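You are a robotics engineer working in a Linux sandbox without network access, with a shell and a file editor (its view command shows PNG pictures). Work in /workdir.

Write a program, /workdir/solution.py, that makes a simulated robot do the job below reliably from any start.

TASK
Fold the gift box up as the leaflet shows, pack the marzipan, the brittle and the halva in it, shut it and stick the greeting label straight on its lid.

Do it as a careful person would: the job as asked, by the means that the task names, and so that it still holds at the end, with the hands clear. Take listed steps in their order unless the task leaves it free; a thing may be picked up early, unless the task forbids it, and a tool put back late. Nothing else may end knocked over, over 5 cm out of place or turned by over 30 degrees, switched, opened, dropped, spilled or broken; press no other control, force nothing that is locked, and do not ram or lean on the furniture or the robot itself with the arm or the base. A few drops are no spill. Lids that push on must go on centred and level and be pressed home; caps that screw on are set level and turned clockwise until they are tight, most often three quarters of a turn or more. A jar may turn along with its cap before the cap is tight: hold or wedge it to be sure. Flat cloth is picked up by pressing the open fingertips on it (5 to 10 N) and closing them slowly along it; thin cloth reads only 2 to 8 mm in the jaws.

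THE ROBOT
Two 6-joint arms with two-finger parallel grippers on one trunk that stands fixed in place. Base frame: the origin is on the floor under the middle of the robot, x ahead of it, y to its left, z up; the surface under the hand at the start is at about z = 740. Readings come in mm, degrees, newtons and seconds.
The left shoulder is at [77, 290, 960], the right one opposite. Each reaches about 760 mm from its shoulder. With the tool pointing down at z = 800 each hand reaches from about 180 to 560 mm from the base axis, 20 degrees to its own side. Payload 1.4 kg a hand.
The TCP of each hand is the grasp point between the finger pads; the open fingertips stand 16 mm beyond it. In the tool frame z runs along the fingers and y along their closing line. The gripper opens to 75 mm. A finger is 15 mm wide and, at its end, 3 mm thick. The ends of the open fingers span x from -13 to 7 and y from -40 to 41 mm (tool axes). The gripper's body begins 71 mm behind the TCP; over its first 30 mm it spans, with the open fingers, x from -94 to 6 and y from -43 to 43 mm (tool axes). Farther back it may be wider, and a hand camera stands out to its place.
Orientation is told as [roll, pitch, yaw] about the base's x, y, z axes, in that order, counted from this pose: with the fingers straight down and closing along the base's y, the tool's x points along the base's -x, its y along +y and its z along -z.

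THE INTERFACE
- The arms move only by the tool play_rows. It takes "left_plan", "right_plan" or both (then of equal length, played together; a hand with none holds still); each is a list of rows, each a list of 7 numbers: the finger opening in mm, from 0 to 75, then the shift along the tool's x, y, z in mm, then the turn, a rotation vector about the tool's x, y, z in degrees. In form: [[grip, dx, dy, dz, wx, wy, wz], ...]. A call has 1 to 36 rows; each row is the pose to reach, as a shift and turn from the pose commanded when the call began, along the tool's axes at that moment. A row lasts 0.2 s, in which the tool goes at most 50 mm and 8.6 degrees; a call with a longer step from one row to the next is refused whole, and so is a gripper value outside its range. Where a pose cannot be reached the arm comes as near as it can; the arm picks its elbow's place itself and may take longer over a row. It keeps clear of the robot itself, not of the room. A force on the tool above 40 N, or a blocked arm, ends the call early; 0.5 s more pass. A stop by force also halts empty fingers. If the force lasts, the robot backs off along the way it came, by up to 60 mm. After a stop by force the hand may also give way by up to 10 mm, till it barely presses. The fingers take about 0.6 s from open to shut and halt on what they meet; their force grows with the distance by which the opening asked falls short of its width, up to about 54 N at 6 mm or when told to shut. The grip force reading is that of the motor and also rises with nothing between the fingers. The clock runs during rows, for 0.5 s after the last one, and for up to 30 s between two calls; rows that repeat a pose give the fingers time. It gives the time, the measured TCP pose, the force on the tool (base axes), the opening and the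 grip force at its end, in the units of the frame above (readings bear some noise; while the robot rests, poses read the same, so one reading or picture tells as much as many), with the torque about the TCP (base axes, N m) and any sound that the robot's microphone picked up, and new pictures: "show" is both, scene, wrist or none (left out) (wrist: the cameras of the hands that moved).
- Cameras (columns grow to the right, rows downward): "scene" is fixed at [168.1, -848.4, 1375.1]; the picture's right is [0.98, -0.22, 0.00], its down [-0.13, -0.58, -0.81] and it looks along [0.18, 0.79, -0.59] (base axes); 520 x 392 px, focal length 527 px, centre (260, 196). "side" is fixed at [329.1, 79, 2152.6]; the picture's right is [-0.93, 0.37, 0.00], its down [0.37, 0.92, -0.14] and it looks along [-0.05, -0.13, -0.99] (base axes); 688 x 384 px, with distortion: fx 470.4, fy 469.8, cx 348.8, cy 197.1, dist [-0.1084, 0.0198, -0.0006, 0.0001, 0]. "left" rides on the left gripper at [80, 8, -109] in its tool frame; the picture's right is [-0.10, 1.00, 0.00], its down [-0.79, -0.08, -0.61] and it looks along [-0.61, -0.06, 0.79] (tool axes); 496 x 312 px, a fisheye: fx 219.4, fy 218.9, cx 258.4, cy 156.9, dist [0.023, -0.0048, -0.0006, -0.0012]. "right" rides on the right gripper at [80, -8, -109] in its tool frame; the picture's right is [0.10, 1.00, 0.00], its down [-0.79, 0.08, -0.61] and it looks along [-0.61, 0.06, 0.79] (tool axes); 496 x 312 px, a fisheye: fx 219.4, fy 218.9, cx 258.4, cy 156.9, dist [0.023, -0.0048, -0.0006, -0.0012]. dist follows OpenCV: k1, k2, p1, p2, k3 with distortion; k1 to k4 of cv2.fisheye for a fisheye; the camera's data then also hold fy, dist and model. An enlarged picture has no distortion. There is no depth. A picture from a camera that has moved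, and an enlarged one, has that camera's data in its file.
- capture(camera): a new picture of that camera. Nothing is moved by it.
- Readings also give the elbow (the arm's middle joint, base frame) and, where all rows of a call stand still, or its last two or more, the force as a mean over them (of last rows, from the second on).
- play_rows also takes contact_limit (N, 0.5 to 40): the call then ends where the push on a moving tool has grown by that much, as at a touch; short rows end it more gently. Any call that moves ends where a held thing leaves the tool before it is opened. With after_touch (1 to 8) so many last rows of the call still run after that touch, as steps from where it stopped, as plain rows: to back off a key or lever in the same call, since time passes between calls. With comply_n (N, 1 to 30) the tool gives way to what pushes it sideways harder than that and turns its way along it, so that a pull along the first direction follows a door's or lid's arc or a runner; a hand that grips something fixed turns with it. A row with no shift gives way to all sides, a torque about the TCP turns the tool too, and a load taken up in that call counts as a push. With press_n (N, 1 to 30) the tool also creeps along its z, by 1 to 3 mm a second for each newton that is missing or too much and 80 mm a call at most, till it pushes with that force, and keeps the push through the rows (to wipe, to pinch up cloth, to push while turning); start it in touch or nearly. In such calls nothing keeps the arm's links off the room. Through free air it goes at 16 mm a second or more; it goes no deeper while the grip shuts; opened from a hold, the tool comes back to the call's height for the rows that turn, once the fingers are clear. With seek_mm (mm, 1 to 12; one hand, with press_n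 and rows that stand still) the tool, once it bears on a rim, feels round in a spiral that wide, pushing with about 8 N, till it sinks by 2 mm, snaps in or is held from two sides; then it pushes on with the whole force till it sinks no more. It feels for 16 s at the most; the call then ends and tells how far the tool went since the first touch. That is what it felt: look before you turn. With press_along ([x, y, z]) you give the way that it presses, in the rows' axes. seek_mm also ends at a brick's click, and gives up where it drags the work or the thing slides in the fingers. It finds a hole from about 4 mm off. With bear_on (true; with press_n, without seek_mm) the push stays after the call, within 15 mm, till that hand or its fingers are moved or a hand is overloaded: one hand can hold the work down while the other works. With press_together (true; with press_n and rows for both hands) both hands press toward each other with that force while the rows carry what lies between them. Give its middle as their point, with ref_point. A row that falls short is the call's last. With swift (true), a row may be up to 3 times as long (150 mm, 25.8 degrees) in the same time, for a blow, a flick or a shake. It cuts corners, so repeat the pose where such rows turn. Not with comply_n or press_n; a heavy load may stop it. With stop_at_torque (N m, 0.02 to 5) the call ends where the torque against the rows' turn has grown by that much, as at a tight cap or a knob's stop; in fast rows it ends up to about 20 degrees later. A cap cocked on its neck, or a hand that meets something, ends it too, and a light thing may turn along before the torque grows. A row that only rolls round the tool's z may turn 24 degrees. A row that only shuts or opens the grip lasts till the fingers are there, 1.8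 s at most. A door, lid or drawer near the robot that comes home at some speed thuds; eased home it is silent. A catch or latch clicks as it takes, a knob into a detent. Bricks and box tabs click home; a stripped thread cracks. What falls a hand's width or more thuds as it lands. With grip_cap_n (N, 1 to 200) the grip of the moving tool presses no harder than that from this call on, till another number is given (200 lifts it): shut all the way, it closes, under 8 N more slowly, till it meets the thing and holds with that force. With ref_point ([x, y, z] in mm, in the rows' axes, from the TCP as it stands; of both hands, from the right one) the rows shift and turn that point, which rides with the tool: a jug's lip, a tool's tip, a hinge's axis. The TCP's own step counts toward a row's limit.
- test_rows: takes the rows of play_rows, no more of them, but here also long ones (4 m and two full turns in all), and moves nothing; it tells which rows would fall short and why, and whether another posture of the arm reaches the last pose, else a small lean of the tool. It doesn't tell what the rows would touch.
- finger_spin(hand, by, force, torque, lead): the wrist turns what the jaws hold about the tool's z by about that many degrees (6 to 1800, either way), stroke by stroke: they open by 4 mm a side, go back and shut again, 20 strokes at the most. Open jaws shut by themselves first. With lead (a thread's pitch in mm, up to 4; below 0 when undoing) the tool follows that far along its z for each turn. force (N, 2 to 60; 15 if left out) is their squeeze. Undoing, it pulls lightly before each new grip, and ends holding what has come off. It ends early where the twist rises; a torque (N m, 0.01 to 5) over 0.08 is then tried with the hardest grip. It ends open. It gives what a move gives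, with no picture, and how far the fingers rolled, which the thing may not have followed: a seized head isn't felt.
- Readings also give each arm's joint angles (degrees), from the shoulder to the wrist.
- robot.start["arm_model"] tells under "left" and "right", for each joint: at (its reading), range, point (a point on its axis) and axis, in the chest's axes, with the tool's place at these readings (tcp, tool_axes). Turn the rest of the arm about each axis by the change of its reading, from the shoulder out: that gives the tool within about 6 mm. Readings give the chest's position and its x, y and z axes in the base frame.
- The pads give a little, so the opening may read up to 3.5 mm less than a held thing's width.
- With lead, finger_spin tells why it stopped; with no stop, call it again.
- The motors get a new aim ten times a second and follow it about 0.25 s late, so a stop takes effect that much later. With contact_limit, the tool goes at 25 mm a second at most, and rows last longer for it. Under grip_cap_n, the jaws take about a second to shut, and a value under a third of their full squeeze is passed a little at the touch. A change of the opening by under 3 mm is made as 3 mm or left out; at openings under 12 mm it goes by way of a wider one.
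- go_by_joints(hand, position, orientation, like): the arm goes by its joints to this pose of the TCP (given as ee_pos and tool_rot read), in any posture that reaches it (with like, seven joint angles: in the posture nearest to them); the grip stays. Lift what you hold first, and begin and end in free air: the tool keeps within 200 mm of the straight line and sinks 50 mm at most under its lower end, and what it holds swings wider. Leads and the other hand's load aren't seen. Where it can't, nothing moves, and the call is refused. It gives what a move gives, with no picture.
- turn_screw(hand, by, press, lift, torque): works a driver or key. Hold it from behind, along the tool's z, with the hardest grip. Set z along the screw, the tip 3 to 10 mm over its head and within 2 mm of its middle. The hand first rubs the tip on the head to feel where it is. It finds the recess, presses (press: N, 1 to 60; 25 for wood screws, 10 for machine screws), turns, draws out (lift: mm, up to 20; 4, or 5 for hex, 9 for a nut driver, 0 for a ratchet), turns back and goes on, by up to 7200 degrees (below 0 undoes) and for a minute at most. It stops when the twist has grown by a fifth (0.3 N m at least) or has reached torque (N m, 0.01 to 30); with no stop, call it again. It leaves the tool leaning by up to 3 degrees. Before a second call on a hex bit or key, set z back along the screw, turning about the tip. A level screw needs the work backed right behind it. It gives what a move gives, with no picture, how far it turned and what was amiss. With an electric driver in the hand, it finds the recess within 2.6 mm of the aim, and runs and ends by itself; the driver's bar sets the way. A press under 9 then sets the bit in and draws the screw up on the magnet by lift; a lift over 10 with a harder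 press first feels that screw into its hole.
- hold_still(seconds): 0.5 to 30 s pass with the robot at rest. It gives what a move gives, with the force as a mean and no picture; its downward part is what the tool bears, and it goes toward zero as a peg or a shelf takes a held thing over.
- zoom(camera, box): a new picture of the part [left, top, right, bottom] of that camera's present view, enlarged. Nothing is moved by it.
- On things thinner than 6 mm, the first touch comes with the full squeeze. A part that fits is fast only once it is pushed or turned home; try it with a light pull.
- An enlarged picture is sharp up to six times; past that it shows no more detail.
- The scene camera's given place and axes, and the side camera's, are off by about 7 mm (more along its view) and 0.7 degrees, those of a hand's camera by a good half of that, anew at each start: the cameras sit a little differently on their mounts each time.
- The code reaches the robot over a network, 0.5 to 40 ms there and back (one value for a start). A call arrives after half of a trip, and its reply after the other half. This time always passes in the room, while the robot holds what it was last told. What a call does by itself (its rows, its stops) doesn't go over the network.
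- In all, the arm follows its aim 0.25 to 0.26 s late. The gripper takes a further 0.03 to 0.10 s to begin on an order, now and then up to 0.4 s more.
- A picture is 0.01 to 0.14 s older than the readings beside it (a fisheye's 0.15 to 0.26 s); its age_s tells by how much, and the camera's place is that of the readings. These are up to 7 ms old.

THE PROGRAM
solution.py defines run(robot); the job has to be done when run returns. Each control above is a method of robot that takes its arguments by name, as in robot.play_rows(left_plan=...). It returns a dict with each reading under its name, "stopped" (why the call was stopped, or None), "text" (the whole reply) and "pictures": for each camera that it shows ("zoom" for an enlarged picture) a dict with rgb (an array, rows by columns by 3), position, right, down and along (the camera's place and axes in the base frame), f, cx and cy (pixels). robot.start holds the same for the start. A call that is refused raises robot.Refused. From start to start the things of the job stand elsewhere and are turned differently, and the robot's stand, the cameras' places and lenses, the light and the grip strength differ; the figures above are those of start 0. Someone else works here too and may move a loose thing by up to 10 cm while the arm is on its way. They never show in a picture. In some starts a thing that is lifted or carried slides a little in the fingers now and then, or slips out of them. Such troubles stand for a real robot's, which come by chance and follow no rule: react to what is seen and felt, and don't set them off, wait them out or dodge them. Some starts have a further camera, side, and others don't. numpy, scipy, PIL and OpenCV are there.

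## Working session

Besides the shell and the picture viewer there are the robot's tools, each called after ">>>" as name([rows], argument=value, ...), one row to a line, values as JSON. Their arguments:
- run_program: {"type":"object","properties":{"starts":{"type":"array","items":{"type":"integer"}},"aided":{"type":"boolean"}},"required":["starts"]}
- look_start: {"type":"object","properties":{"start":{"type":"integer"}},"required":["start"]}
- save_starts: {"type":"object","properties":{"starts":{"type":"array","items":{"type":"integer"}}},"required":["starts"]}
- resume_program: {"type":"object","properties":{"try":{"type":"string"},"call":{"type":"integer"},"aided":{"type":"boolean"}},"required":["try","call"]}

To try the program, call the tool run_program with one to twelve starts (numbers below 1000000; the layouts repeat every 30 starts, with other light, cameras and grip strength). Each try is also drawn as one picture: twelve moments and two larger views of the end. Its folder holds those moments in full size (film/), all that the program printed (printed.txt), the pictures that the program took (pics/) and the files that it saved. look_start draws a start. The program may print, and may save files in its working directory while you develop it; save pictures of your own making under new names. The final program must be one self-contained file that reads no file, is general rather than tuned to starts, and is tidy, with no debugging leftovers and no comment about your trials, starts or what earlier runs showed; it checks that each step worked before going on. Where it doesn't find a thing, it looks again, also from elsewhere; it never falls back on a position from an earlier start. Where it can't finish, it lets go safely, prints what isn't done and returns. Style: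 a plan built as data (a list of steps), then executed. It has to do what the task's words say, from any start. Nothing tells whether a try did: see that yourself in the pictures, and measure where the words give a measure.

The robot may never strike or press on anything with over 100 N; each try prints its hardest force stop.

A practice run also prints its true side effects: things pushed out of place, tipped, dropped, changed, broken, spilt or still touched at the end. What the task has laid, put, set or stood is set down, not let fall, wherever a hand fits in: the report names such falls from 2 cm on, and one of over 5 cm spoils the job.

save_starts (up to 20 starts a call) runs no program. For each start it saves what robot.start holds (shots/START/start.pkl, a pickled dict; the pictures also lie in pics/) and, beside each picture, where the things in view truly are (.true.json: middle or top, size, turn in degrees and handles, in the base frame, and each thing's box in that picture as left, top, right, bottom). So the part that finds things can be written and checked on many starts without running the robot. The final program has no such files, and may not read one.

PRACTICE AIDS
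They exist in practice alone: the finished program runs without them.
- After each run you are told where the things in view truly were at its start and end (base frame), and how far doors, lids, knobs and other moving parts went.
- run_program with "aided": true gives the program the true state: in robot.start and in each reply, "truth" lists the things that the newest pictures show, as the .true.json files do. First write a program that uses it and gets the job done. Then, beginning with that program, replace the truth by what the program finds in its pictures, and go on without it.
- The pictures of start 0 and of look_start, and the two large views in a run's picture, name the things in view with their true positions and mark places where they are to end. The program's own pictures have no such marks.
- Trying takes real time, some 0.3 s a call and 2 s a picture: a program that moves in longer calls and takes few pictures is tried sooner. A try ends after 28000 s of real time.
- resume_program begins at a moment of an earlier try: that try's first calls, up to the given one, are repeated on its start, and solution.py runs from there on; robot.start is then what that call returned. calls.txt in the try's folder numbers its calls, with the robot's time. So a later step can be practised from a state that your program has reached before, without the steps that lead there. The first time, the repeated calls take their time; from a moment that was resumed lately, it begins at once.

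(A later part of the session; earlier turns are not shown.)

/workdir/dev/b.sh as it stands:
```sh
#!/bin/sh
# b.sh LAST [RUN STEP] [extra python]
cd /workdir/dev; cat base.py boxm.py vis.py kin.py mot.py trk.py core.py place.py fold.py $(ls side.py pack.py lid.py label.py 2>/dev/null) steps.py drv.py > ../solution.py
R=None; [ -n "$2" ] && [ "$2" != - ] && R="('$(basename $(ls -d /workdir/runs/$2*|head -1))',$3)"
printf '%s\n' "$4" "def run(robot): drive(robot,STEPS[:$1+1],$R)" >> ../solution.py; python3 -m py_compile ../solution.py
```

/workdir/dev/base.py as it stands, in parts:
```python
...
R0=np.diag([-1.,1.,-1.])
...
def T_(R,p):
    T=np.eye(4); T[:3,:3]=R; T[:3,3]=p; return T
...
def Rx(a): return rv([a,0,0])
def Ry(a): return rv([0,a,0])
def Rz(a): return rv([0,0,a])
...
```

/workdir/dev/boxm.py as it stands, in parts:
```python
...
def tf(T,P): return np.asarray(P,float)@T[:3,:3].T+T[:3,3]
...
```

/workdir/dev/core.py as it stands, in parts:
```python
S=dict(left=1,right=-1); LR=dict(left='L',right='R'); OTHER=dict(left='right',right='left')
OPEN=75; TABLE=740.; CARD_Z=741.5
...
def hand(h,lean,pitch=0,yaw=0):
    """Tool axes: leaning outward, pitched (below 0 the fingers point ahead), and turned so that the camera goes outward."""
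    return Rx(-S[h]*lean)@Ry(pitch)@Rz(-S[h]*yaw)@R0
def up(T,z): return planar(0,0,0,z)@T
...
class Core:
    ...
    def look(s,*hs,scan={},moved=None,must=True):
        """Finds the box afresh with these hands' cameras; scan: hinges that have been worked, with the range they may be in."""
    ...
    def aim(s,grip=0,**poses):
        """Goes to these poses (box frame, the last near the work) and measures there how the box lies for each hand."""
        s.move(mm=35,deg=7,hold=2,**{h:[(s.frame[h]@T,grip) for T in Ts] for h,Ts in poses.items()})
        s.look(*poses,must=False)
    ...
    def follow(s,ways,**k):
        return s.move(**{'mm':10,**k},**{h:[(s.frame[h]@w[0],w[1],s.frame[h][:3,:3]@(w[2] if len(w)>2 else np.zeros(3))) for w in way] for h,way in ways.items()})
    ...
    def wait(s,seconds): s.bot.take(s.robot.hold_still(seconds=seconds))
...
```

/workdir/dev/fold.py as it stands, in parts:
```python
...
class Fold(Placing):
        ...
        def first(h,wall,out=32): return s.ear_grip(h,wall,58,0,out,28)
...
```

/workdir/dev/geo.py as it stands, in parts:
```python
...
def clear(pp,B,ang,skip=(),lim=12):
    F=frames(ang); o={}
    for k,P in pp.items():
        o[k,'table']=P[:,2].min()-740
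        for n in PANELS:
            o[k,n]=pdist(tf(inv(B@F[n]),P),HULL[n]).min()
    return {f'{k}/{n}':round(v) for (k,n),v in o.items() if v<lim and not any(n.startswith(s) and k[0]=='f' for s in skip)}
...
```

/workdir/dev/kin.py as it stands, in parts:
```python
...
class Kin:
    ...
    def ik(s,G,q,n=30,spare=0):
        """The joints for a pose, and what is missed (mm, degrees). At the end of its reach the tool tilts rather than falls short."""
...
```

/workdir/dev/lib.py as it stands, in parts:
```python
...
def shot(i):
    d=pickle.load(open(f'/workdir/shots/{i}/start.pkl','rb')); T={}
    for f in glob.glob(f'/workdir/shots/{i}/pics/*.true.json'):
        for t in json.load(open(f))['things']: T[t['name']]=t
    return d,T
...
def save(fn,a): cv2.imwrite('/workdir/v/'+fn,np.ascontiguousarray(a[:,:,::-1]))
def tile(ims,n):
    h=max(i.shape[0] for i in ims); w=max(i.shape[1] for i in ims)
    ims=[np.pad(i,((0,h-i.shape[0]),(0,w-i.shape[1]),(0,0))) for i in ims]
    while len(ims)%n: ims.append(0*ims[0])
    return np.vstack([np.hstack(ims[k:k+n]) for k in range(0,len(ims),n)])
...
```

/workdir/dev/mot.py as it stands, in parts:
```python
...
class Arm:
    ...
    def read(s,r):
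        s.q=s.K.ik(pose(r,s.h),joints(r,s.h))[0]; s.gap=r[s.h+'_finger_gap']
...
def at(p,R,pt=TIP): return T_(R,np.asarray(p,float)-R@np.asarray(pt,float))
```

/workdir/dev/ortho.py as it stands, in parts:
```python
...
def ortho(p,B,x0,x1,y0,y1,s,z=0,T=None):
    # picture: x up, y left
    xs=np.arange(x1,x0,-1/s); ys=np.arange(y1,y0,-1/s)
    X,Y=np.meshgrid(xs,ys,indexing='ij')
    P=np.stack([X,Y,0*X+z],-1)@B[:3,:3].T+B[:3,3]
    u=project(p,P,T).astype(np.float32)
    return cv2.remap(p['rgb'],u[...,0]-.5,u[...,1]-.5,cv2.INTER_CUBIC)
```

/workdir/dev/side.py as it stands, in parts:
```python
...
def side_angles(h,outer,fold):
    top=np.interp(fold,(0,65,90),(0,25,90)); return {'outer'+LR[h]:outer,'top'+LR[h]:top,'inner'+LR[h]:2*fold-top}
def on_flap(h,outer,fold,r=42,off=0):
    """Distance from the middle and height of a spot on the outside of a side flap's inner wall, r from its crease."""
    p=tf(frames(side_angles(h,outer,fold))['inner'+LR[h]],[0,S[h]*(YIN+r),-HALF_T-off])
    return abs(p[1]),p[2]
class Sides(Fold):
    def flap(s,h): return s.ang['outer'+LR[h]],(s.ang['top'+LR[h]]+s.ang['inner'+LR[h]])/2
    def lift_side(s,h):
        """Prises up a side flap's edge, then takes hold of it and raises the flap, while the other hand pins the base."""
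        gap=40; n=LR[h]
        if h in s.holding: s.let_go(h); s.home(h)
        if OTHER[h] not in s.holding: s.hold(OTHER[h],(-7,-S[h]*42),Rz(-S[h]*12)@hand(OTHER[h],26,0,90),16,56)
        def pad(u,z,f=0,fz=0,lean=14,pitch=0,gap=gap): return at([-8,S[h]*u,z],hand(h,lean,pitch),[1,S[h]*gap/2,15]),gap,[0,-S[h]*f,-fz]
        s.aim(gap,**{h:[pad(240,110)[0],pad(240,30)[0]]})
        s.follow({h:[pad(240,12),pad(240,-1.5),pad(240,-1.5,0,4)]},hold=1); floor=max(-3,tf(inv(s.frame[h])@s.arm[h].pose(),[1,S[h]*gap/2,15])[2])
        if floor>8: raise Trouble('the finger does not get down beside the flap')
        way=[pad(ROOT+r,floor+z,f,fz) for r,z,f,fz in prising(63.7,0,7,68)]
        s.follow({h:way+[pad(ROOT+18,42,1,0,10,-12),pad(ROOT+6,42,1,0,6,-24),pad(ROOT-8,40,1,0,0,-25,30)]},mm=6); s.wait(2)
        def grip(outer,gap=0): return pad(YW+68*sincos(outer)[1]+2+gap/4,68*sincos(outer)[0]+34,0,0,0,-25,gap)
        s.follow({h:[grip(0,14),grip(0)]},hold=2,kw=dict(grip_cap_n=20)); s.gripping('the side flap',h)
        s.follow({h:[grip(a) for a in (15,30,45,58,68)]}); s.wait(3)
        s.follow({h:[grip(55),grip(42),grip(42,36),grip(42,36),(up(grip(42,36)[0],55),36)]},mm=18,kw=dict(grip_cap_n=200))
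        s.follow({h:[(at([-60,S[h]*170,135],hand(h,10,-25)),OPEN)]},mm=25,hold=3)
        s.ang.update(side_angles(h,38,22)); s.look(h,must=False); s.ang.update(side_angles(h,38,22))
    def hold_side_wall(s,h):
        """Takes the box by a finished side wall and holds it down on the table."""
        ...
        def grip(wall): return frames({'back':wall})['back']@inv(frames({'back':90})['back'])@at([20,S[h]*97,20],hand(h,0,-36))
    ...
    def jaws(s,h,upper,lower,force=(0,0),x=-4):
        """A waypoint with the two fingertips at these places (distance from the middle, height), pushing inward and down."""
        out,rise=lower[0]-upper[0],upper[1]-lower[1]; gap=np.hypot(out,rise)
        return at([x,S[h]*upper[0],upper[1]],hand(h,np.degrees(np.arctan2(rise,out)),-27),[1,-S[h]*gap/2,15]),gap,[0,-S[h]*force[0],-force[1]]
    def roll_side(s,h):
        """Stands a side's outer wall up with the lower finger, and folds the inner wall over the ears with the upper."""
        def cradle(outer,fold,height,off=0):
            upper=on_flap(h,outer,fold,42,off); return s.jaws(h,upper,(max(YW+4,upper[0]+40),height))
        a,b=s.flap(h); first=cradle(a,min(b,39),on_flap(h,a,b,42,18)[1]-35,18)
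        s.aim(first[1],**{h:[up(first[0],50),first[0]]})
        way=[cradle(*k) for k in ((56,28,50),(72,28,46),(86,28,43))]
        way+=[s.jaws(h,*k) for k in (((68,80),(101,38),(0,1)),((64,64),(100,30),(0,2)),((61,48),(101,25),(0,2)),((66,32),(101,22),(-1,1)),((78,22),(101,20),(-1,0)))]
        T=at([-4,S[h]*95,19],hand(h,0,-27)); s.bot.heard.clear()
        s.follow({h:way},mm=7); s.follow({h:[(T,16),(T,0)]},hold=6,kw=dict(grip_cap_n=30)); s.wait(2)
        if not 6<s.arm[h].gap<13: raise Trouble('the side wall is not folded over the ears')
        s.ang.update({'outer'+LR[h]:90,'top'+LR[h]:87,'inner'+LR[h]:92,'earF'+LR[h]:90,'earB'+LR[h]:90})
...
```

>>> resume_program(try="072_start7", call=256, aided=true)

```text
start 7: the program ran to its end; ended at 497 s after 37 calls; force stops 0; side effects: eid box right side is still touched; eid box right inner is still touched; eid box left inner is still touched; picture: runs/075_start7/film.png
truly, at the start (base frame, mm): gift box middle [317.0, -31.0, 741.0], turned -97.0 degrees; marzipan middle [570.0, 432.0, 757.0], turned 165.0 degrees; gift box inside top [321.0, -31.0, 743.0], turned -97.0 degrees; brittle middle [555.0, 351.0, 756.0], turned 169.0 degrees; halva middle [539.0, 271.0, 757.0], turned 173.0 degrees; greeting label middle [469.0, -362.0, 815.0], turned -106.0 degrees; gift box front wall middle [225.0, -19.0, 741.0], turned to 0.0 degrees (shut 90.0, open 0.0); gift box right front ear middle [211.0, -140.0, 741.0], turned to -0.0 degrees (shut 90.0, open 0.0); gift box right outer wall middle [301.0, -160.0, 741.0], turned to 0.0 degrees (shut 90.0, open 0.0); gift box right wall top middle [296.0, -194.0, 741.0], turned to 0.0 degrees (shut 90.0, open 0.0); gift box back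 wall middle [410.0, -43.0, 741.0], turned to -0.0 degrees (shut 90.0, open 0.0); gift box right back ear middle [393.0, -164.0, 741.0], turned to 0.0 degrees (shut 90.0, open 0.0); gift box left front ear middle [242.0, 102.0, 741.0], turned to -0.0 degrees (shut 90.0, open 0.0); gift box right inner wall middle [292.0, -228.0, 741.0], turned to 0.0 degrees (shut 90.0, open 0.0); gift box left outer wall middle [334.0, 98.0, 741.0], turned to 0.0 degrees (shut 90.0, open 0.0); gift box left wall top middle [339.0, 133.0, 741.0], turned to 0.0 degrees (shut 90.0, open 0.0)
truly, at the end (base frame, mm): gift box middle [377.0, -25.0, 741.0], turned -92.0 degrees; marzipan middle [570.0, 432.0, 757.0], turned 165.0 degrees; gift box inside top [381.0, -25.0, 743.0], turned -92.0 degrees; brittle middle [555.0, 351.0, 756.0], turned 169.0 degrees; halva middle [539.0, 271.0, 757.0], turned 173.0 degrees; greeting label middle [469.0, -362.0, 815.0], turned -106.0 degrees; gift box left inner wall middle [383.0, 130.0, 779.0], turned to 1.9 degrees (shut 90.0, open 0.0); gift box right front ear middle [339.0, -119.0, 773.0], turned to 90.0 degrees (shut 90.0, open 0.0); gift box right inner wall middle [374.0, -117.0, 774.0], turned to 94.0 degrees (shut 90.0, open 0.0); gift box right outer wall middle [374.0, -123.0, 773.0], turned to 90.4 degrees (shut 90.0, open 0.0); gift box right wall top middle [374.0, -119.0, 805.0], turned to 86.4 degrees (shut 90.0, open 0.0); gift box left wall top middle [383.0, 136.0, 745.0], turned to 97.4 degrees (shut 90.0, open 0.0); gift box left outer wall middle [382.0, 105.0, 741.0], turned to -0.1 degrees (shut 90.0, open 0.0); gift box right back ear middle [409.0, -121.0, 773.0], turned to 90.0 degrees (shut 90.0, open 0.0); gift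 box left front ear middle [346.0, 72.0, 773.0], turned to 88.4 degrees (shut 90.0, open 0.0); gift box left back ear middle [416.0, 70.0, 773.0], turned to 86.8 degrees (shut 90.0, open 0.0)
truly, parts that move: gift box front wall turns from 90 (shut) to 0 (open) degrees: 0 at the start, 0 to 87.9 on the way, 87.9 at the end; gift box right front ear turns from 90 (shut) to 0 (open) degrees: -0 at the start, -0 to 90 on the way, 90 at the end; gift box right outer wall turns from 90 (shut) to 0 (open) degrees: 0 at the start, 0 to 90.4 on the way, 90.4 at the end; gift box right wall top turns from 90 (shut) to 0 (open) degrees: 0 at the start, 0 to 86.6 on the way, 86.4 at the end; gift box back wall turns from 90 (shut) to 0 (open) degrees: -0 at the start, -0 to 87.9 on the way, 87.9 at the end; gift box right back ear turns from 90 (shut) to 0 (open) degrees: 0 at the start, 0 to 90 on the way, 90 at the end; gift box left front ear turns from 90 (shut) to 0 (open) degrees: -0 at the start, -0 to 88.6 on the way, 88.4 at the end; gift box right inner wall turns from 90 (shut) to 0 (open) degrees: 0 at the start, 0 to 94.6 on the way, 94 at the end
  look#0 r 546 0.90 d10,-2,-0
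17 hold_side_wall right @ 260 363,0,3,0 EARBL=83 EARBR=90 back=88 earFL=88 earFR=90 front=88 innerR=95 outerR=90 topR=86
  look#1 l 383 0.82 d9,-2,-1
   held 364,-2,2  innerL=19 outerL=-0 topL=64 e3,14,4 e-6,-3,-5
   held 365,0,2  innerL=5 outerL=55 topL=29 e-3,5,-7 e-6,-3,-5
  look#2 l 509 0.77 d9,-3,-0 innerL=35(7) topL=8(33)
18 lift_side left @ 281 365,0,2,1 OUTERL=38 EARBL=85 EARBR=90 back=88 earFL=88 earFR=90 front=88 innerL=7 innerR=94 outerR=90 topL=33 topR=86
  look#3 l 238 0.59 d9,-3,-0 innerL=35(6) topL=7(31) outerL=34(23)
STOP stopped in row 29 (left hand): the held thing left the tool; the commanded pose is now the measured one
   held 377,-25,-2  innerL=2 outerL=-0 topL=97 e14,34,11 e-1,-25,-6
TROUBLE 19roll_side the side wall is not folded over the ears
```

```bash
cd /workdir; python3 - <<'E'
s=open('dev/side.py').read()
s=s.replace("""[grip(a) for a in (15,30,45,58,68)]}); s.wait(3)
        s.follow({h:[grip(55),grip(42),grip(42,36),grip(42,36),(up(grip(42,36)[0],55),36)]},mm=18,kw=dict(grip_cap_n=200))
        s.follow({h:[(at([-60,S[h]*170,135],hand(h,10,-25)),OPEN)]},mm=25,hold=3)
        s.ang.update(side_angles(h,38,22)); s.look(h,must=False); s.ang.update(side_angles(h,38,22))
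""","""[grip(a) for a in (15,30,45,60,75,90)]}); s.wait(3)
        s.follow({h:[grip(70),grip(52),grip(52,36),grip(52,36),(up(grip(52,36)[0],55),36),pad(205,135,0,0,10,-25,20)]},mm=18,kw=dict(grip_cap_n=200))
        s.ang.update(side_angles(h,42,15))
""")
s=s.replace("""        a,b=s.flap(h); first=cradle(a,min(b,39),on_flap(h,a,b,42,18)[1]-35,18)
        s.aim(first[1],**{h:[up(first[0],50),first[0]]})
        way=[cradle(*k) for k in ((56,28,50),(72,28,46),(86,28,43))]
""","""        way=[s.jaws(h,*k) for k in (((208,130),(222,127)),((208,70),(222,67)),((180,72),(200,62)),((150,78),(184,52)))]
        way+=[cradle(*k) for k in ((56,28,50),(72,28,46),(86,28,43))]
""")
open('dev/side.py','w').write(s)
E
dev/b.sh 20 075 17 "TSTEP='19'; TRACE=(1,'outerL','topL','innerL'); WATCH=('outerL','topL','innerL'); WCAM=('left','right'); WPEEK=dict(cam='side',size=150,at=(0,80,40))"
```

```text
(no output)
```

>>> resume_program(try="075_start7", call=260, aided=true)

```text
start 7: the program ran to its end; ended at 505 s after 82 calls; force stops 0; side effects: eid box right side is still touched; eid box right inner is still touched; eid box left side is still touched; eid box left inner is still touched; picture: runs/076_start7/film.png
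truly, at the start (base frame, mm): gift box middle [317.0, -31.0, 741.0], turned -97.0 degrees; marzipan middle [570.0, 432.0, 757.0], turned 165.0 degrees; gift box inside top [321.0, -31.0, 743.0], turned -97.0 degrees; brittle middle [555.0, 351.0, 756.0], turned 169.0 degrees; halva middle [539.0, 271.0, 757.0], turned 173.0 degrees; greeting label middle [469.0, -362.0, 815.0], turned -106.0 degrees; gift box front wall middle [225.0, -19.0, 741.0], turned to 0.0 degrees (shut 90.0, open 0.0); gift box right front ear middle [211.0, -140.0, 741.0], turned to -0.0 degrees (shut 90.0, open 0.0); gift box right outer wall middle [301.0, -160.0, 741.0], turned to 0.0 degrees (shut 90.0, open 0.0); gift box right wall top middle [296.0, -194.0, 741.0], turned to 0.0 degrees (shut 90.0, open 0.0); gift box back wall middle [410.0, -43.0, 741.0], turned to -0.0 degrees (shut 90.0, open 0.0); gift box right back ear middle [393.0, -164.0, 741.0], turned to 0.0 degrees (shut 90.0, open 0.0); gift box left front ear middle [242.0, 102.0, 741.0], turned to -0.0 degrees (shut 90.0, open 0.0); gift box right inner wall middle [292.0, -228.0, 741.0], turned to 0.0 degrees (shut 90.0, open 0.0); gift box left outer wall middle [334.0, 98.0, 741.0], turned to 0.0 degrees (shut 90.0, open 0.0); gift box left wall top middle [339.0, 133.0, 741.0], turned to 0.0 degrees (shut 90.0, open 0.0)
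truly, at the end (base frame, mm): gift box middle [366.0, -1.0, 742.0], turned -88.0 degrees; marzipan middle [570.0, 432.0, 757.0], turned 165.0 degrees; gift box inside top [370.0, -1.0, 743.0], turned -88.0 degrees; brittle middle [555.0, 351.0, 756.0], turned 169.0 degrees; halva middle [539.0, 271.0, 757.0], turned 173.0 degrees; greeting label middle [469.0, -362.0, 815.0], turned -106.0 degrees; gift box left inner wall middle [363.0, 81.0, 775.0], turned to 67.2 degrees (shut 90.0, open 0.0); gift box left outer wall middle [362.0, 98.0, 773.0], turned to 89.1 degrees (shut 90.0, open 0.0); gift box right front ear middle [334.0, -97.0, 773.0], turned to 89.6 degrees (shut 90.0, open 0.0); gift box right inner wall middle [369.0, -93.0, 774.0], turned to 94.3 degrees (shut 90.0, open 0.0); gift box right outer wall middle [369.0, -99.0, 773.0], turned to 89.8 degrees (shut 90.0, open 0.0); gift box left wall top middle [362.0, 95.0, 804.0], turned to 95.0 degrees (shut 90.0, open 0.0); gift box right wall top middle [369.0, -96.0, 805.0], turned to 86.1 degrees (shut 90.0, open 0.0); gift box left front ear middle [327.0, 93.0, 773.0], turned to 89.5 degrees (shut 90.0, open 0.0); gift box left back ear middle [397.0, 95.0, 773.0], turned to 89.5 degrees (shut 90.0, open 0.0); gift box front wall middle [303.0, -3.0, 773.0], turned to 88.0 degrees (shut 90.0, open 0.0)
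truly, parts that move: gift box front wall turns from 90 (shut) to 0 (open) degrees: 0 at the start, 0 to 88 on the way, 88 at the end; gift box right front ear turns from 90 (shut) to 0 (open) degrees: -0 at the start, -0 to 90 on the way, 89.6 at the end; gift box right outer wall turns from 90 (shut) to 0 (open) degrees: 0 at the start, 0 to 90.4 on the way, 89.8 at the end; gift box right wall top turns from 90 (shut) to 0 (open) degrees: 0 at the start, 0 to 86.5 on the way, 86.1 at the end; gift box back wall turns from 90 (shut) to 0 (open) degrees: -0 at the start, -0 to 87.9 on the way, 87.9 at the end; gift box right back ear turns from 90 (shut) to 0 (open) degrees: 0 at the start, 0 to 90 on the way, 89.6 at the end; gift box left front ear turns from 90 (shut) to 0 (open) degrees: -0 at the start, -0 to 90 on the way, 89.5 at the end; gift box right inner wall turns from 90 (shut) to 0 (open) degrees: 0 at the start, 0 to 94.6 on the way, 94.3 at the end
  look#0 l 387 0.83 d9,-2,-1
   held 364,-2,2  innerL=21 outerL=5 topL=61 e3,7,2 e-6,-3,-5
   held 365,-1,2  innerL=3 outerL=70 topL=19 e-2,13,-5 e-6,-3,-5
18 lift_side left @ 279 365,-1,2,0 OUTERL=42 EARFL=88 EARBL=86 EARBR=90 back=88 earFR=90 front=88 innerL=10 innerR=94 outerR=90 topL=31 topR=86
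    0 365,-1,2,0  innerL=10 topL=31 -7,216,128 e-3,1,0
    1 365,-1,2,0  innerL=10 outerL=36 topL=31 -10,217,64 e-7,2,-4
    2 365,-1,2,0  innerL=10 outerL=36 topL=31 -8,190,64 e-4,1,-3
    3 365,-1,2,0  innerL=10 outerL=42 topL=32 -11,171,58 e-7,5,-6
    4 365,-1,2,0  innerL=10 outerL=60 topL=36 -10,146,66 e-6,4,-8
    5 365,-1,2,0  innerL=12 outerL=72 topL=42 -8,118,68 e-5,4,-5
    6 365,-1,2,0  innerL=12 outerL=86 topL=41 -6,91,67 e-2,2,-2
    7 365,-1,2,0  innerL=16 outerL=88 topL=53 -3,84,60 e0,0,2
    8 366,-1,2,0  innerL=18 outerL=90 topL=76 -1,84,48 e3,2,1
    9 366,-1,2,0  innerL=18 outerL=90 topL=95 0,78,40 e4,-2,5
    10 366,-1,2,0  innerL=42 outerL=90 topL=99 3,81,30 e6,-2,3
    11 366,-1,2,0  innerL=62 outerL=89 topL=98 2,85,26 e6,-4,6
    0 366,-1,2,0  innerL=64 outerL=89 topL=97 2,86,26 e6,-9,7
    1 366,-1,2,0  innerL=65 outerL=89 topL=96 3,86,27 e7,-9,8
   held 366,-1,2  innerL=67 outerL=89 topL=95 e7,-9,8 e-5,-3,-5
TROUBLE 19roll_side the side wall is not folded over the ears
```

```bash
cd /workdir; python3 - <<'E'
s=open('dev/side.py').read()
s=s.replace("""((61,48),(101,25),(0,2)),((66,32),(101,22),(-1,1)),((78,22),(101,20),(-1,0)))]
        T=at([-4,S[h]*95,19],hand(h,0,-27)); s.bot.heard.clear()
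        s.follow({h:way},mm=7); s.follow({h:[(T,16),(T,0)]},hold=6,kw=dict(grip_cap_n=30)); s.wait(2)
""","""((59,46),(101,22),(0,2)),((58,30),(101,17),(0,2)),((66,17),(101,14),(0,2)),((76,13),(101,13),(0,3)))]
        T=at([-4,S[h]*95,13],hand(h,0,-27)); s.bot.heard.clear()
        s.follow({h:way},mm=7); s.follow({h:[(T,16,[0,0,-3]),(T,0,[0,0,-3])]},hold=6); s.wait(2); print(s.arm[h].gap)
""")
open('dev/side.py','w').write(s)
E
dev/b.sh 20 076 18 "TSTEP='19'; TRACE=(1,'outerL','topL','innerL'); WATCH=('outerL','topL','innerL'); WCAM=('left','right'); WPEEK=dict(cam='side',size=150,at=(0,80,40))"
```

```text
(no output)
```

>>> resume_program(try="076_start7", call=279, aided=true)

```text
start 7: the program ran to its end; ended at 541 s after 88 calls; force stops 0; side effects: none; picture: runs/077_start7/film.png
truly, at the start (base frame, mm): gift box middle [317.0, -31.0, 741.0], turned -97.0 degrees; marzipan middle [570.0, 432.0, 757.0], turned 165.0 degrees; gift box inside top [321.0, -31.0, 743.0], turned -97.0 degrees; brittle middle [555.0, 351.0, 756.0], turned 169.0 degrees; halva middle [539.0, 271.0, 757.0], turned 173.0 degrees; greeting label middle [469.0, -362.0, 815.0], turned -106.0 degrees; gift box front wall middle [225.0, -19.0, 741.0], turned to 0.0 degrees (shut 90.0, open 0.0); gift box right front ear middle [211.0, -140.0, 741.0], turned to -0.0 degrees (shut 90.0, open 0.0); gift box right outer wall middle [301.0, -160.0, 741.0], turned to 0.0 degrees (shut 90.0, open 0.0); gift box right wall top middle [296.0, -194.0, 741.0], turned to 0.0 degrees (shut 90.0, open 0.0); gift box back wall middle [410.0, -43.0, 741.0], turned to -0.0 degrees (shut 90.0, open 0.0); gift box right back ear middle [393.0, -164.0, 741.0],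 turned to 0.0 degrees (shut 90.0, open 0.0); gift box left front ear middle [242.0, 102.0, 741.0], turned to -0.0 degrees (shut 90.0, open 0.0); gift box right inner wall middle [292.0, -228.0, 741.0], turned to 0.0 degrees (shut 90.0, open 0.0); gift box left outer wall middle [334.0, 98.0, 741.0], turned to 0.0 degrees (shut 90.0, open 0.0); gift box left wall top middle [339.0, 133.0, 741.0], turned to 0.0 degrees (shut 90.0, open 0.0)
truly, at the end (base frame, mm): gift box middle [365.0, 8.0, 741.0], turned -88.0 degrees; marzipan middle [570.0, 432.0, 757.0], turned 165.0 degrees; gift box inside top [369.0, 8.0, 743.0], turned -88.0 degrees; brittle middle [555.0, 351.0, 756.0], turned 169.0 degrees; halva middle [539.0, 271.0, 757.0], turned 173.0 degrees; greeting label middle [469.0, -362.0, 815.0], turned -106.0 degrees; gift box left lid wing middle [424.0, 121.0, 865.0], turned to -0.2 degrees (shut 90.0, open 0.0); gift box right lid wing middle [433.0, -100.0, 865.0], turned to -1.0 degrees (shut 90.0, open 0.0); gift box left wall top middle [361.0, 103.0, 804.0], turned to 93.4 degrees (shut 90.0, open 0.0); gift box right wall top middle [369.0, -87.0, 805.0], turned to 84.6 degrees (shut 90.0, open 0.0); gift box left outer wall middle [361.0, 106.0, 773.0], turned to 89.6 degrees (shut 90.0, open 0.0); gift box left front ear middle [326.0, 101.0, 772.0], turned to 89.5 degrees (shut 90.0, open 0.0); gift box left inner wall middle [361.0, 99.0, 773.0], turned to 85.9 degrees (shut 90.0, open 0.0); gift box tuck flap middle [430.0, 11.0, 952.0], turned to -0.0 degrees (shut 90.0, open 0.0); gift box right outer wall middle [369.0, -91.0, 773.0], turned to 89.6 degrees (shut 90.0, open 0.0); gift box right inner wall middle [369.0, -83.0, 774.0],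 turned to 94.7 degrees (shut 90.0, open 0.0)
truly, parts that move: gift box front wall turns from 90 (shut) to 0 (open) degrees: 0 at the start, 0 to 89.3 on the way, 89.3 at the end; gift box right front ear turns from 90 (shut) to 0 (open) degrees: -0 at the start, -0 to 89.5 on the way, 89.5 at the end; gift box right outer wall turns from 90 (shut) to 0 (open) degrees: 0 at the start, 0 to 90.4 on the way, 89.6 at the end; gift box right wall top turns from 90 (shut) to 0 (open) degrees: 0 at the start, 0 to 86.5 on the way, 84.6 at the end; gift box back wall turns from 90 (shut) to 0 (open) degrees: -0 at the start, -0 to 89.2 on the way, 89.2 at the end; gift box right back ear turns from 90 (shut) to 0 (open) degrees: 0 at the start, 0 to 89.5 on the way, 89.5 at the end; gift box left front ear turns from 90 (shut) to 0 (open) degrees: -0 at the start, -0 to 90 on the way, 89.5 at the end; gift box right inner wall turns from 90 (shut) to 0 (open) degrees: 0 at the start, 0 to 94.7 on the way, 94.7 at the end
    0 365,-1,2,0  innerL=10 topL=31 -7,216,127 e-3,1,-0
    1 365,-1,2,0  innerL=10 outerL=36 topL=31 -10,217,64 e-6,2,-4
    2 365,-1,2,0  innerL=10 outerL=36 topL=31 -8,191,63 e-5,2,-3
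    3 365,-1,2,0  innerL=10 outerL=42 topL=32 -11,171,58 e-7,5,-6
    4 365,-1,2,0  innerL=10 outerL=60 topL=36 -8,145,67 e-5,4,-6
    5 365,-1,2,0  innerL=13 outerL=72 topL=43 -9,116,68 e-5,3,-5
    6 365,-1,2,0  innerL=12 outerL=86 topL=42 -6,91,67 e-3,2,-2
    7 365,-1,2,0  innerL=16 outerL=89 topL=53 -3,83,59 e1,-0,1
    8 365,-1,2,0  innerL=21 outerL=90 topL=72 -1,81,50 e3,0,3
    9 365,-1,2,0  innerL=19 outerL=90 topL=95 0,78,39 e4,-2,6
    10 365,-1,2,0  innerL=35 outerL=90 topL=99 2,76,27 e6,-3,4
    11 365,-1,2,0  innerL=53 outerL=90 topL=99 1,80,17 e5,-3,2
STOP stopped in row 1 (left hand): the held thing left the tool; the commanded pose is now the measured one
    12 365,-1,3,0  innerL=81 outerL=89 topL=85 -5,85,8 e-2,-3,-4
    0 364,0,3,0  innerL=100 outerL=89 topL=73 -6,89,9 e-2,-6,-4
    1 364,0,3,0  innerL=108 outerL=90 topL=72 -7,93,9 e-3,-2,-4
   held 364,0,3  innerL=108 outerL=90 topL=72 e-2,-2,-4 e-5,-2,-5
8.4
19 roll_side left @ 346 364,0,3,0 BACK=88 EARBR=90 earBL=90 earFL=90 earFR=90 front=88 innerL=108 innerR=94 outerL=90 outerR=90 topL=72 topR=86
  look#0 r 139 0.94 d8,-3,-1 topL=66(77) innerL=115(103)
  look#1 l 166 0.59 d9,-7,-0 innerL=115(102) topL=66(78)
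   HEARD 355 'click, click'
   held 365,8,2  innerL=86 outerL=90 topL=94 e-5,5,1 e0,-2,-3
  look#2 lr 867 0.72 d9,-5,-1 topL=86(93) innerL=92(86) innerR=89(95)
20 lock_side left @ 367 365,8,2,0 FRONT=89 BACK=89 EARBL=90 EARFR=90 EARBR=90 earFL=90 innerL=86 innerR=95 outerL=90 outerR=90 topL=93 topR=85
```

```bash
cd /workdir; cat > /tmp/a.py <<'E'
exec(open('/workdir/dev/lib.py').read())
for i in range(30):
    d,T=shot(i)
    print(i,*[f"{n[0]}{T[n]['centre'][0]:.0f},{T[n]['centre'][1]:.0f},{(T[n]['yaw']+90)%180-90:.0f}" if n in T else n+'?' for n in ('marzipan','brittle','halva','greeting label')],'side' in d['pictures'])
print(T['marzipan'],T['greeting label'],[k for k in T if 'gift' not in k])
E
python3 /tmp/a.py; cat dev/ortho.py
```

```text
0 m240,225,89 b322,230,-87 h404,234,-83 g409,-408,61 True
1 m504,319,63 b580,286,67 h655,254,71 g468,-422,-89 True
2 m409,416,13 b433,337,17 h457,259,21 g330,-393,-87 True
3 m410,258,89 b328,255,-87 h246,251,-83 g377,-392,75 True
4 m347,191,-75 b425,217,-71 h503,244,-67 g511,-388,83 True
5 m218,426,37 b271,364,41 h324,302,45 g380,-342,-79 True
6 m520,433,88 b438,430,-88 h356,426,-84 g412,-290,-85 True
7 m570,432,-15 b555,351,-11 h539,271,-7 g469,-362,74 True
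8 m607,224,82 b525,230,86 h443,235,-90 g393,-468,-68 True
9 m382,201,37 b328,263,41 h275,325,45 g431,-374,61 True
10 m251,321,45 b313,267,49 h374,212,53 g416,-462,-74 True
11 m462,385,-86 b381,374,-82 h300,362,-78 g389,-301,66 True
12 m439,326,46 b501,274,50 h564,221,54 g551,-481,71 True
13 m285,157,-51 b345,213,-47 h405,269,-43 g399,-476,82 True
14 m546,367,-53 b484,313,-49 h423,259,-45 g376,-433,-75 True
15 m399,208,31 b352,276,35 h305,343,39 g422,-417,68 True
16 m457,222,-10 b465,304,-6 h473,385,-2 g468,-413,63 True
17 m505,296,37 b451,358,41 h397,420,45 g489,-292,59 True
18 m502,339,-84 b421,325,-80 h340,312,-76 g434,-405,80 True
19 m436,293,13 b412,371,17 h388,450,21 g415,-344,63 True
20 m515,185,81 b433,192,85 h351,199,89 g432,-492,-72 True
21 m442,343,-70 b517,377,-66 h592,410,-62 g570,-330,-71 True
22 m557,341,-27 b525,266,-23 h493,191,-19 g448,-483,85 True
23 m431,278,55 b502,236,59 h572,194,63 g526,-475,-83 True
24 m378,258,26 b337,328,30 h296,399,34 g483,-408,-76 True
25 m530,301,-23 b557,379,-19 h584,456,-15 g479,-349,-63 True
26 m234,349,88 b316,351,-88 h398,353,-84 g424,-353,-89 True
27 m519,235,38 b464,296,42 h409,357,46 g472,-388,-75 True
28 m450,361,-63 b520,404,-59 h590,446,-55 g449,-299,-61 True
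29 m554,326,66 b632,298,70 h709,271,74 g573,-425,71 True
{'name': 'marzipan', 'centre': [554.0, 326.0, 757.0], 'size': [100.0, 32.0, 18.0], 'yaw': -114.0, 'tilt': 0, 'foot_top_z': [748.0, 766.0], 'box': [151, 173, 163, 188]} {'name': 'greeting label', 'centre': [573.0, -425.0, 815.0], 'size': [60.0, 85.0, 0.0], 'yaw': -109.0, 'tilt': 0, 'foot_top_z': [814.0, 816.0], 'box': [10, 179, 26, 199]} ['marzipan', 'brittle', 'halva', 'greeting label']
import sys; sys.path.insert(0,'/workdir/dev')
from base import *
def ortho(p,B,x0,x1,y0,y1,s,z=0,T=None):
    # picture: x up, y left
    xs=np.arange(x1,x0,-1/s); ys=np.arange(y1,y0,-1/s)
    X,Y=np.meshgrid(xs,ys,indexing='ij')
    P=np.stack([X,Y,0*X+z],-1)@B[:3,:3].T+B[:3,3]
    u=project(p,P,T).astype(np.float32)
    return cv2.remap(p['rgb'],u[...,0]-.5,u[...,1]-.5,cv2.INTER_CUBIC)
```

```bash
cd /workdir; cat > /tmp/a.py <<'E'
exec(open('/workdir/dev/geo.py').read())
K=KIN['left']
def ok(T):
    q,e=K.ik(T,[np.degrees(np.arctan2(T[1,3]-300,T[0,3]-60))*-1*0+30,50,60,60,90,30],60,spare=3.5); return e<1.5,q
for i in range(30):
    d,T=shot(i); row=[]
    for n in ('marzipan','brittle','halva'):
        c=T[n]['centre']; best=None
        for lean in (0,-8,8,-16,16,-24,24,-32,32,-40,40):
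            for p in (-32,-20,-44):
                for f in (0,180):
                    G=at([c[0],c[1],752],Rz(T[n]['yaw']+f)@Rx(lean)@Ry(p)@R0); g,q=ok(G)
                    if g and ok(up(G,60) if 0 else T_(G[:3,:3],G[:3,3]+[0,0,60]))[0] and best is None: best=(lean,p,round((T[n]['yaw']+f+180)%360-180),round(tf(G,[100,0,-120])[0]))
                if best: break
            if best: break
        row.append(f"{n[0]} r{np.hypot(c[0]-60,c[1]-300):.0f} {best}")
    if any('(0, -32' not in r for r in row) or any(int(r.split()[-1][:-1])<160 for r in row): print(i,*row)
E
python3 /tmp/a.py
```

```text
1 m r444 (0, -32, 63, 433) b r520 (0, -32, 67, 519) h r597 (-8, -32, 71, 596)
5 m r202 (0, -32, 37, 93) b r220 (0, -32, 41, 153) h r264 (0, -32, 45, 214)
8 m r552 (-8, -32, 82, 577) b r470 (0, -32, 86, 514) h r388 (0, -32, 90, 443)
10 m r192 (0, -32, 45, 141) b r255 (0, -32, 49, 211) h r326 (0, -32, 53, 280)
29 m r495 (0, -32, 66, 491) b r572 (0, -32, 70, 579) h r650 (-24, -32, 74, 641)
```

```bash
cd /workdir; cat > /tmp/a.py <<'E'
exec(open('/workdir/dev/lib.py').read())
ims=[]
for i in range(30):
    d,T=shot(i); c=T['brittle']['centre']
    best=None
    for cam in ('side','scene'):
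        if cam in d['pictures']:
            p=d['pictures'][cam]; a=ortho(p,T_(np.eye(3),c),-150,150,-150,150,.5,z=9); best=a; break
    ims.append(cv2.putText(np.ascontiguousarray(best),f'{i}{cam[:2]}',(2,12),0,.45,(255,255,0),1))
save('a.png',tile(ims,10))
E
python3 /tmp/a.py
```

```text
(no output)
```

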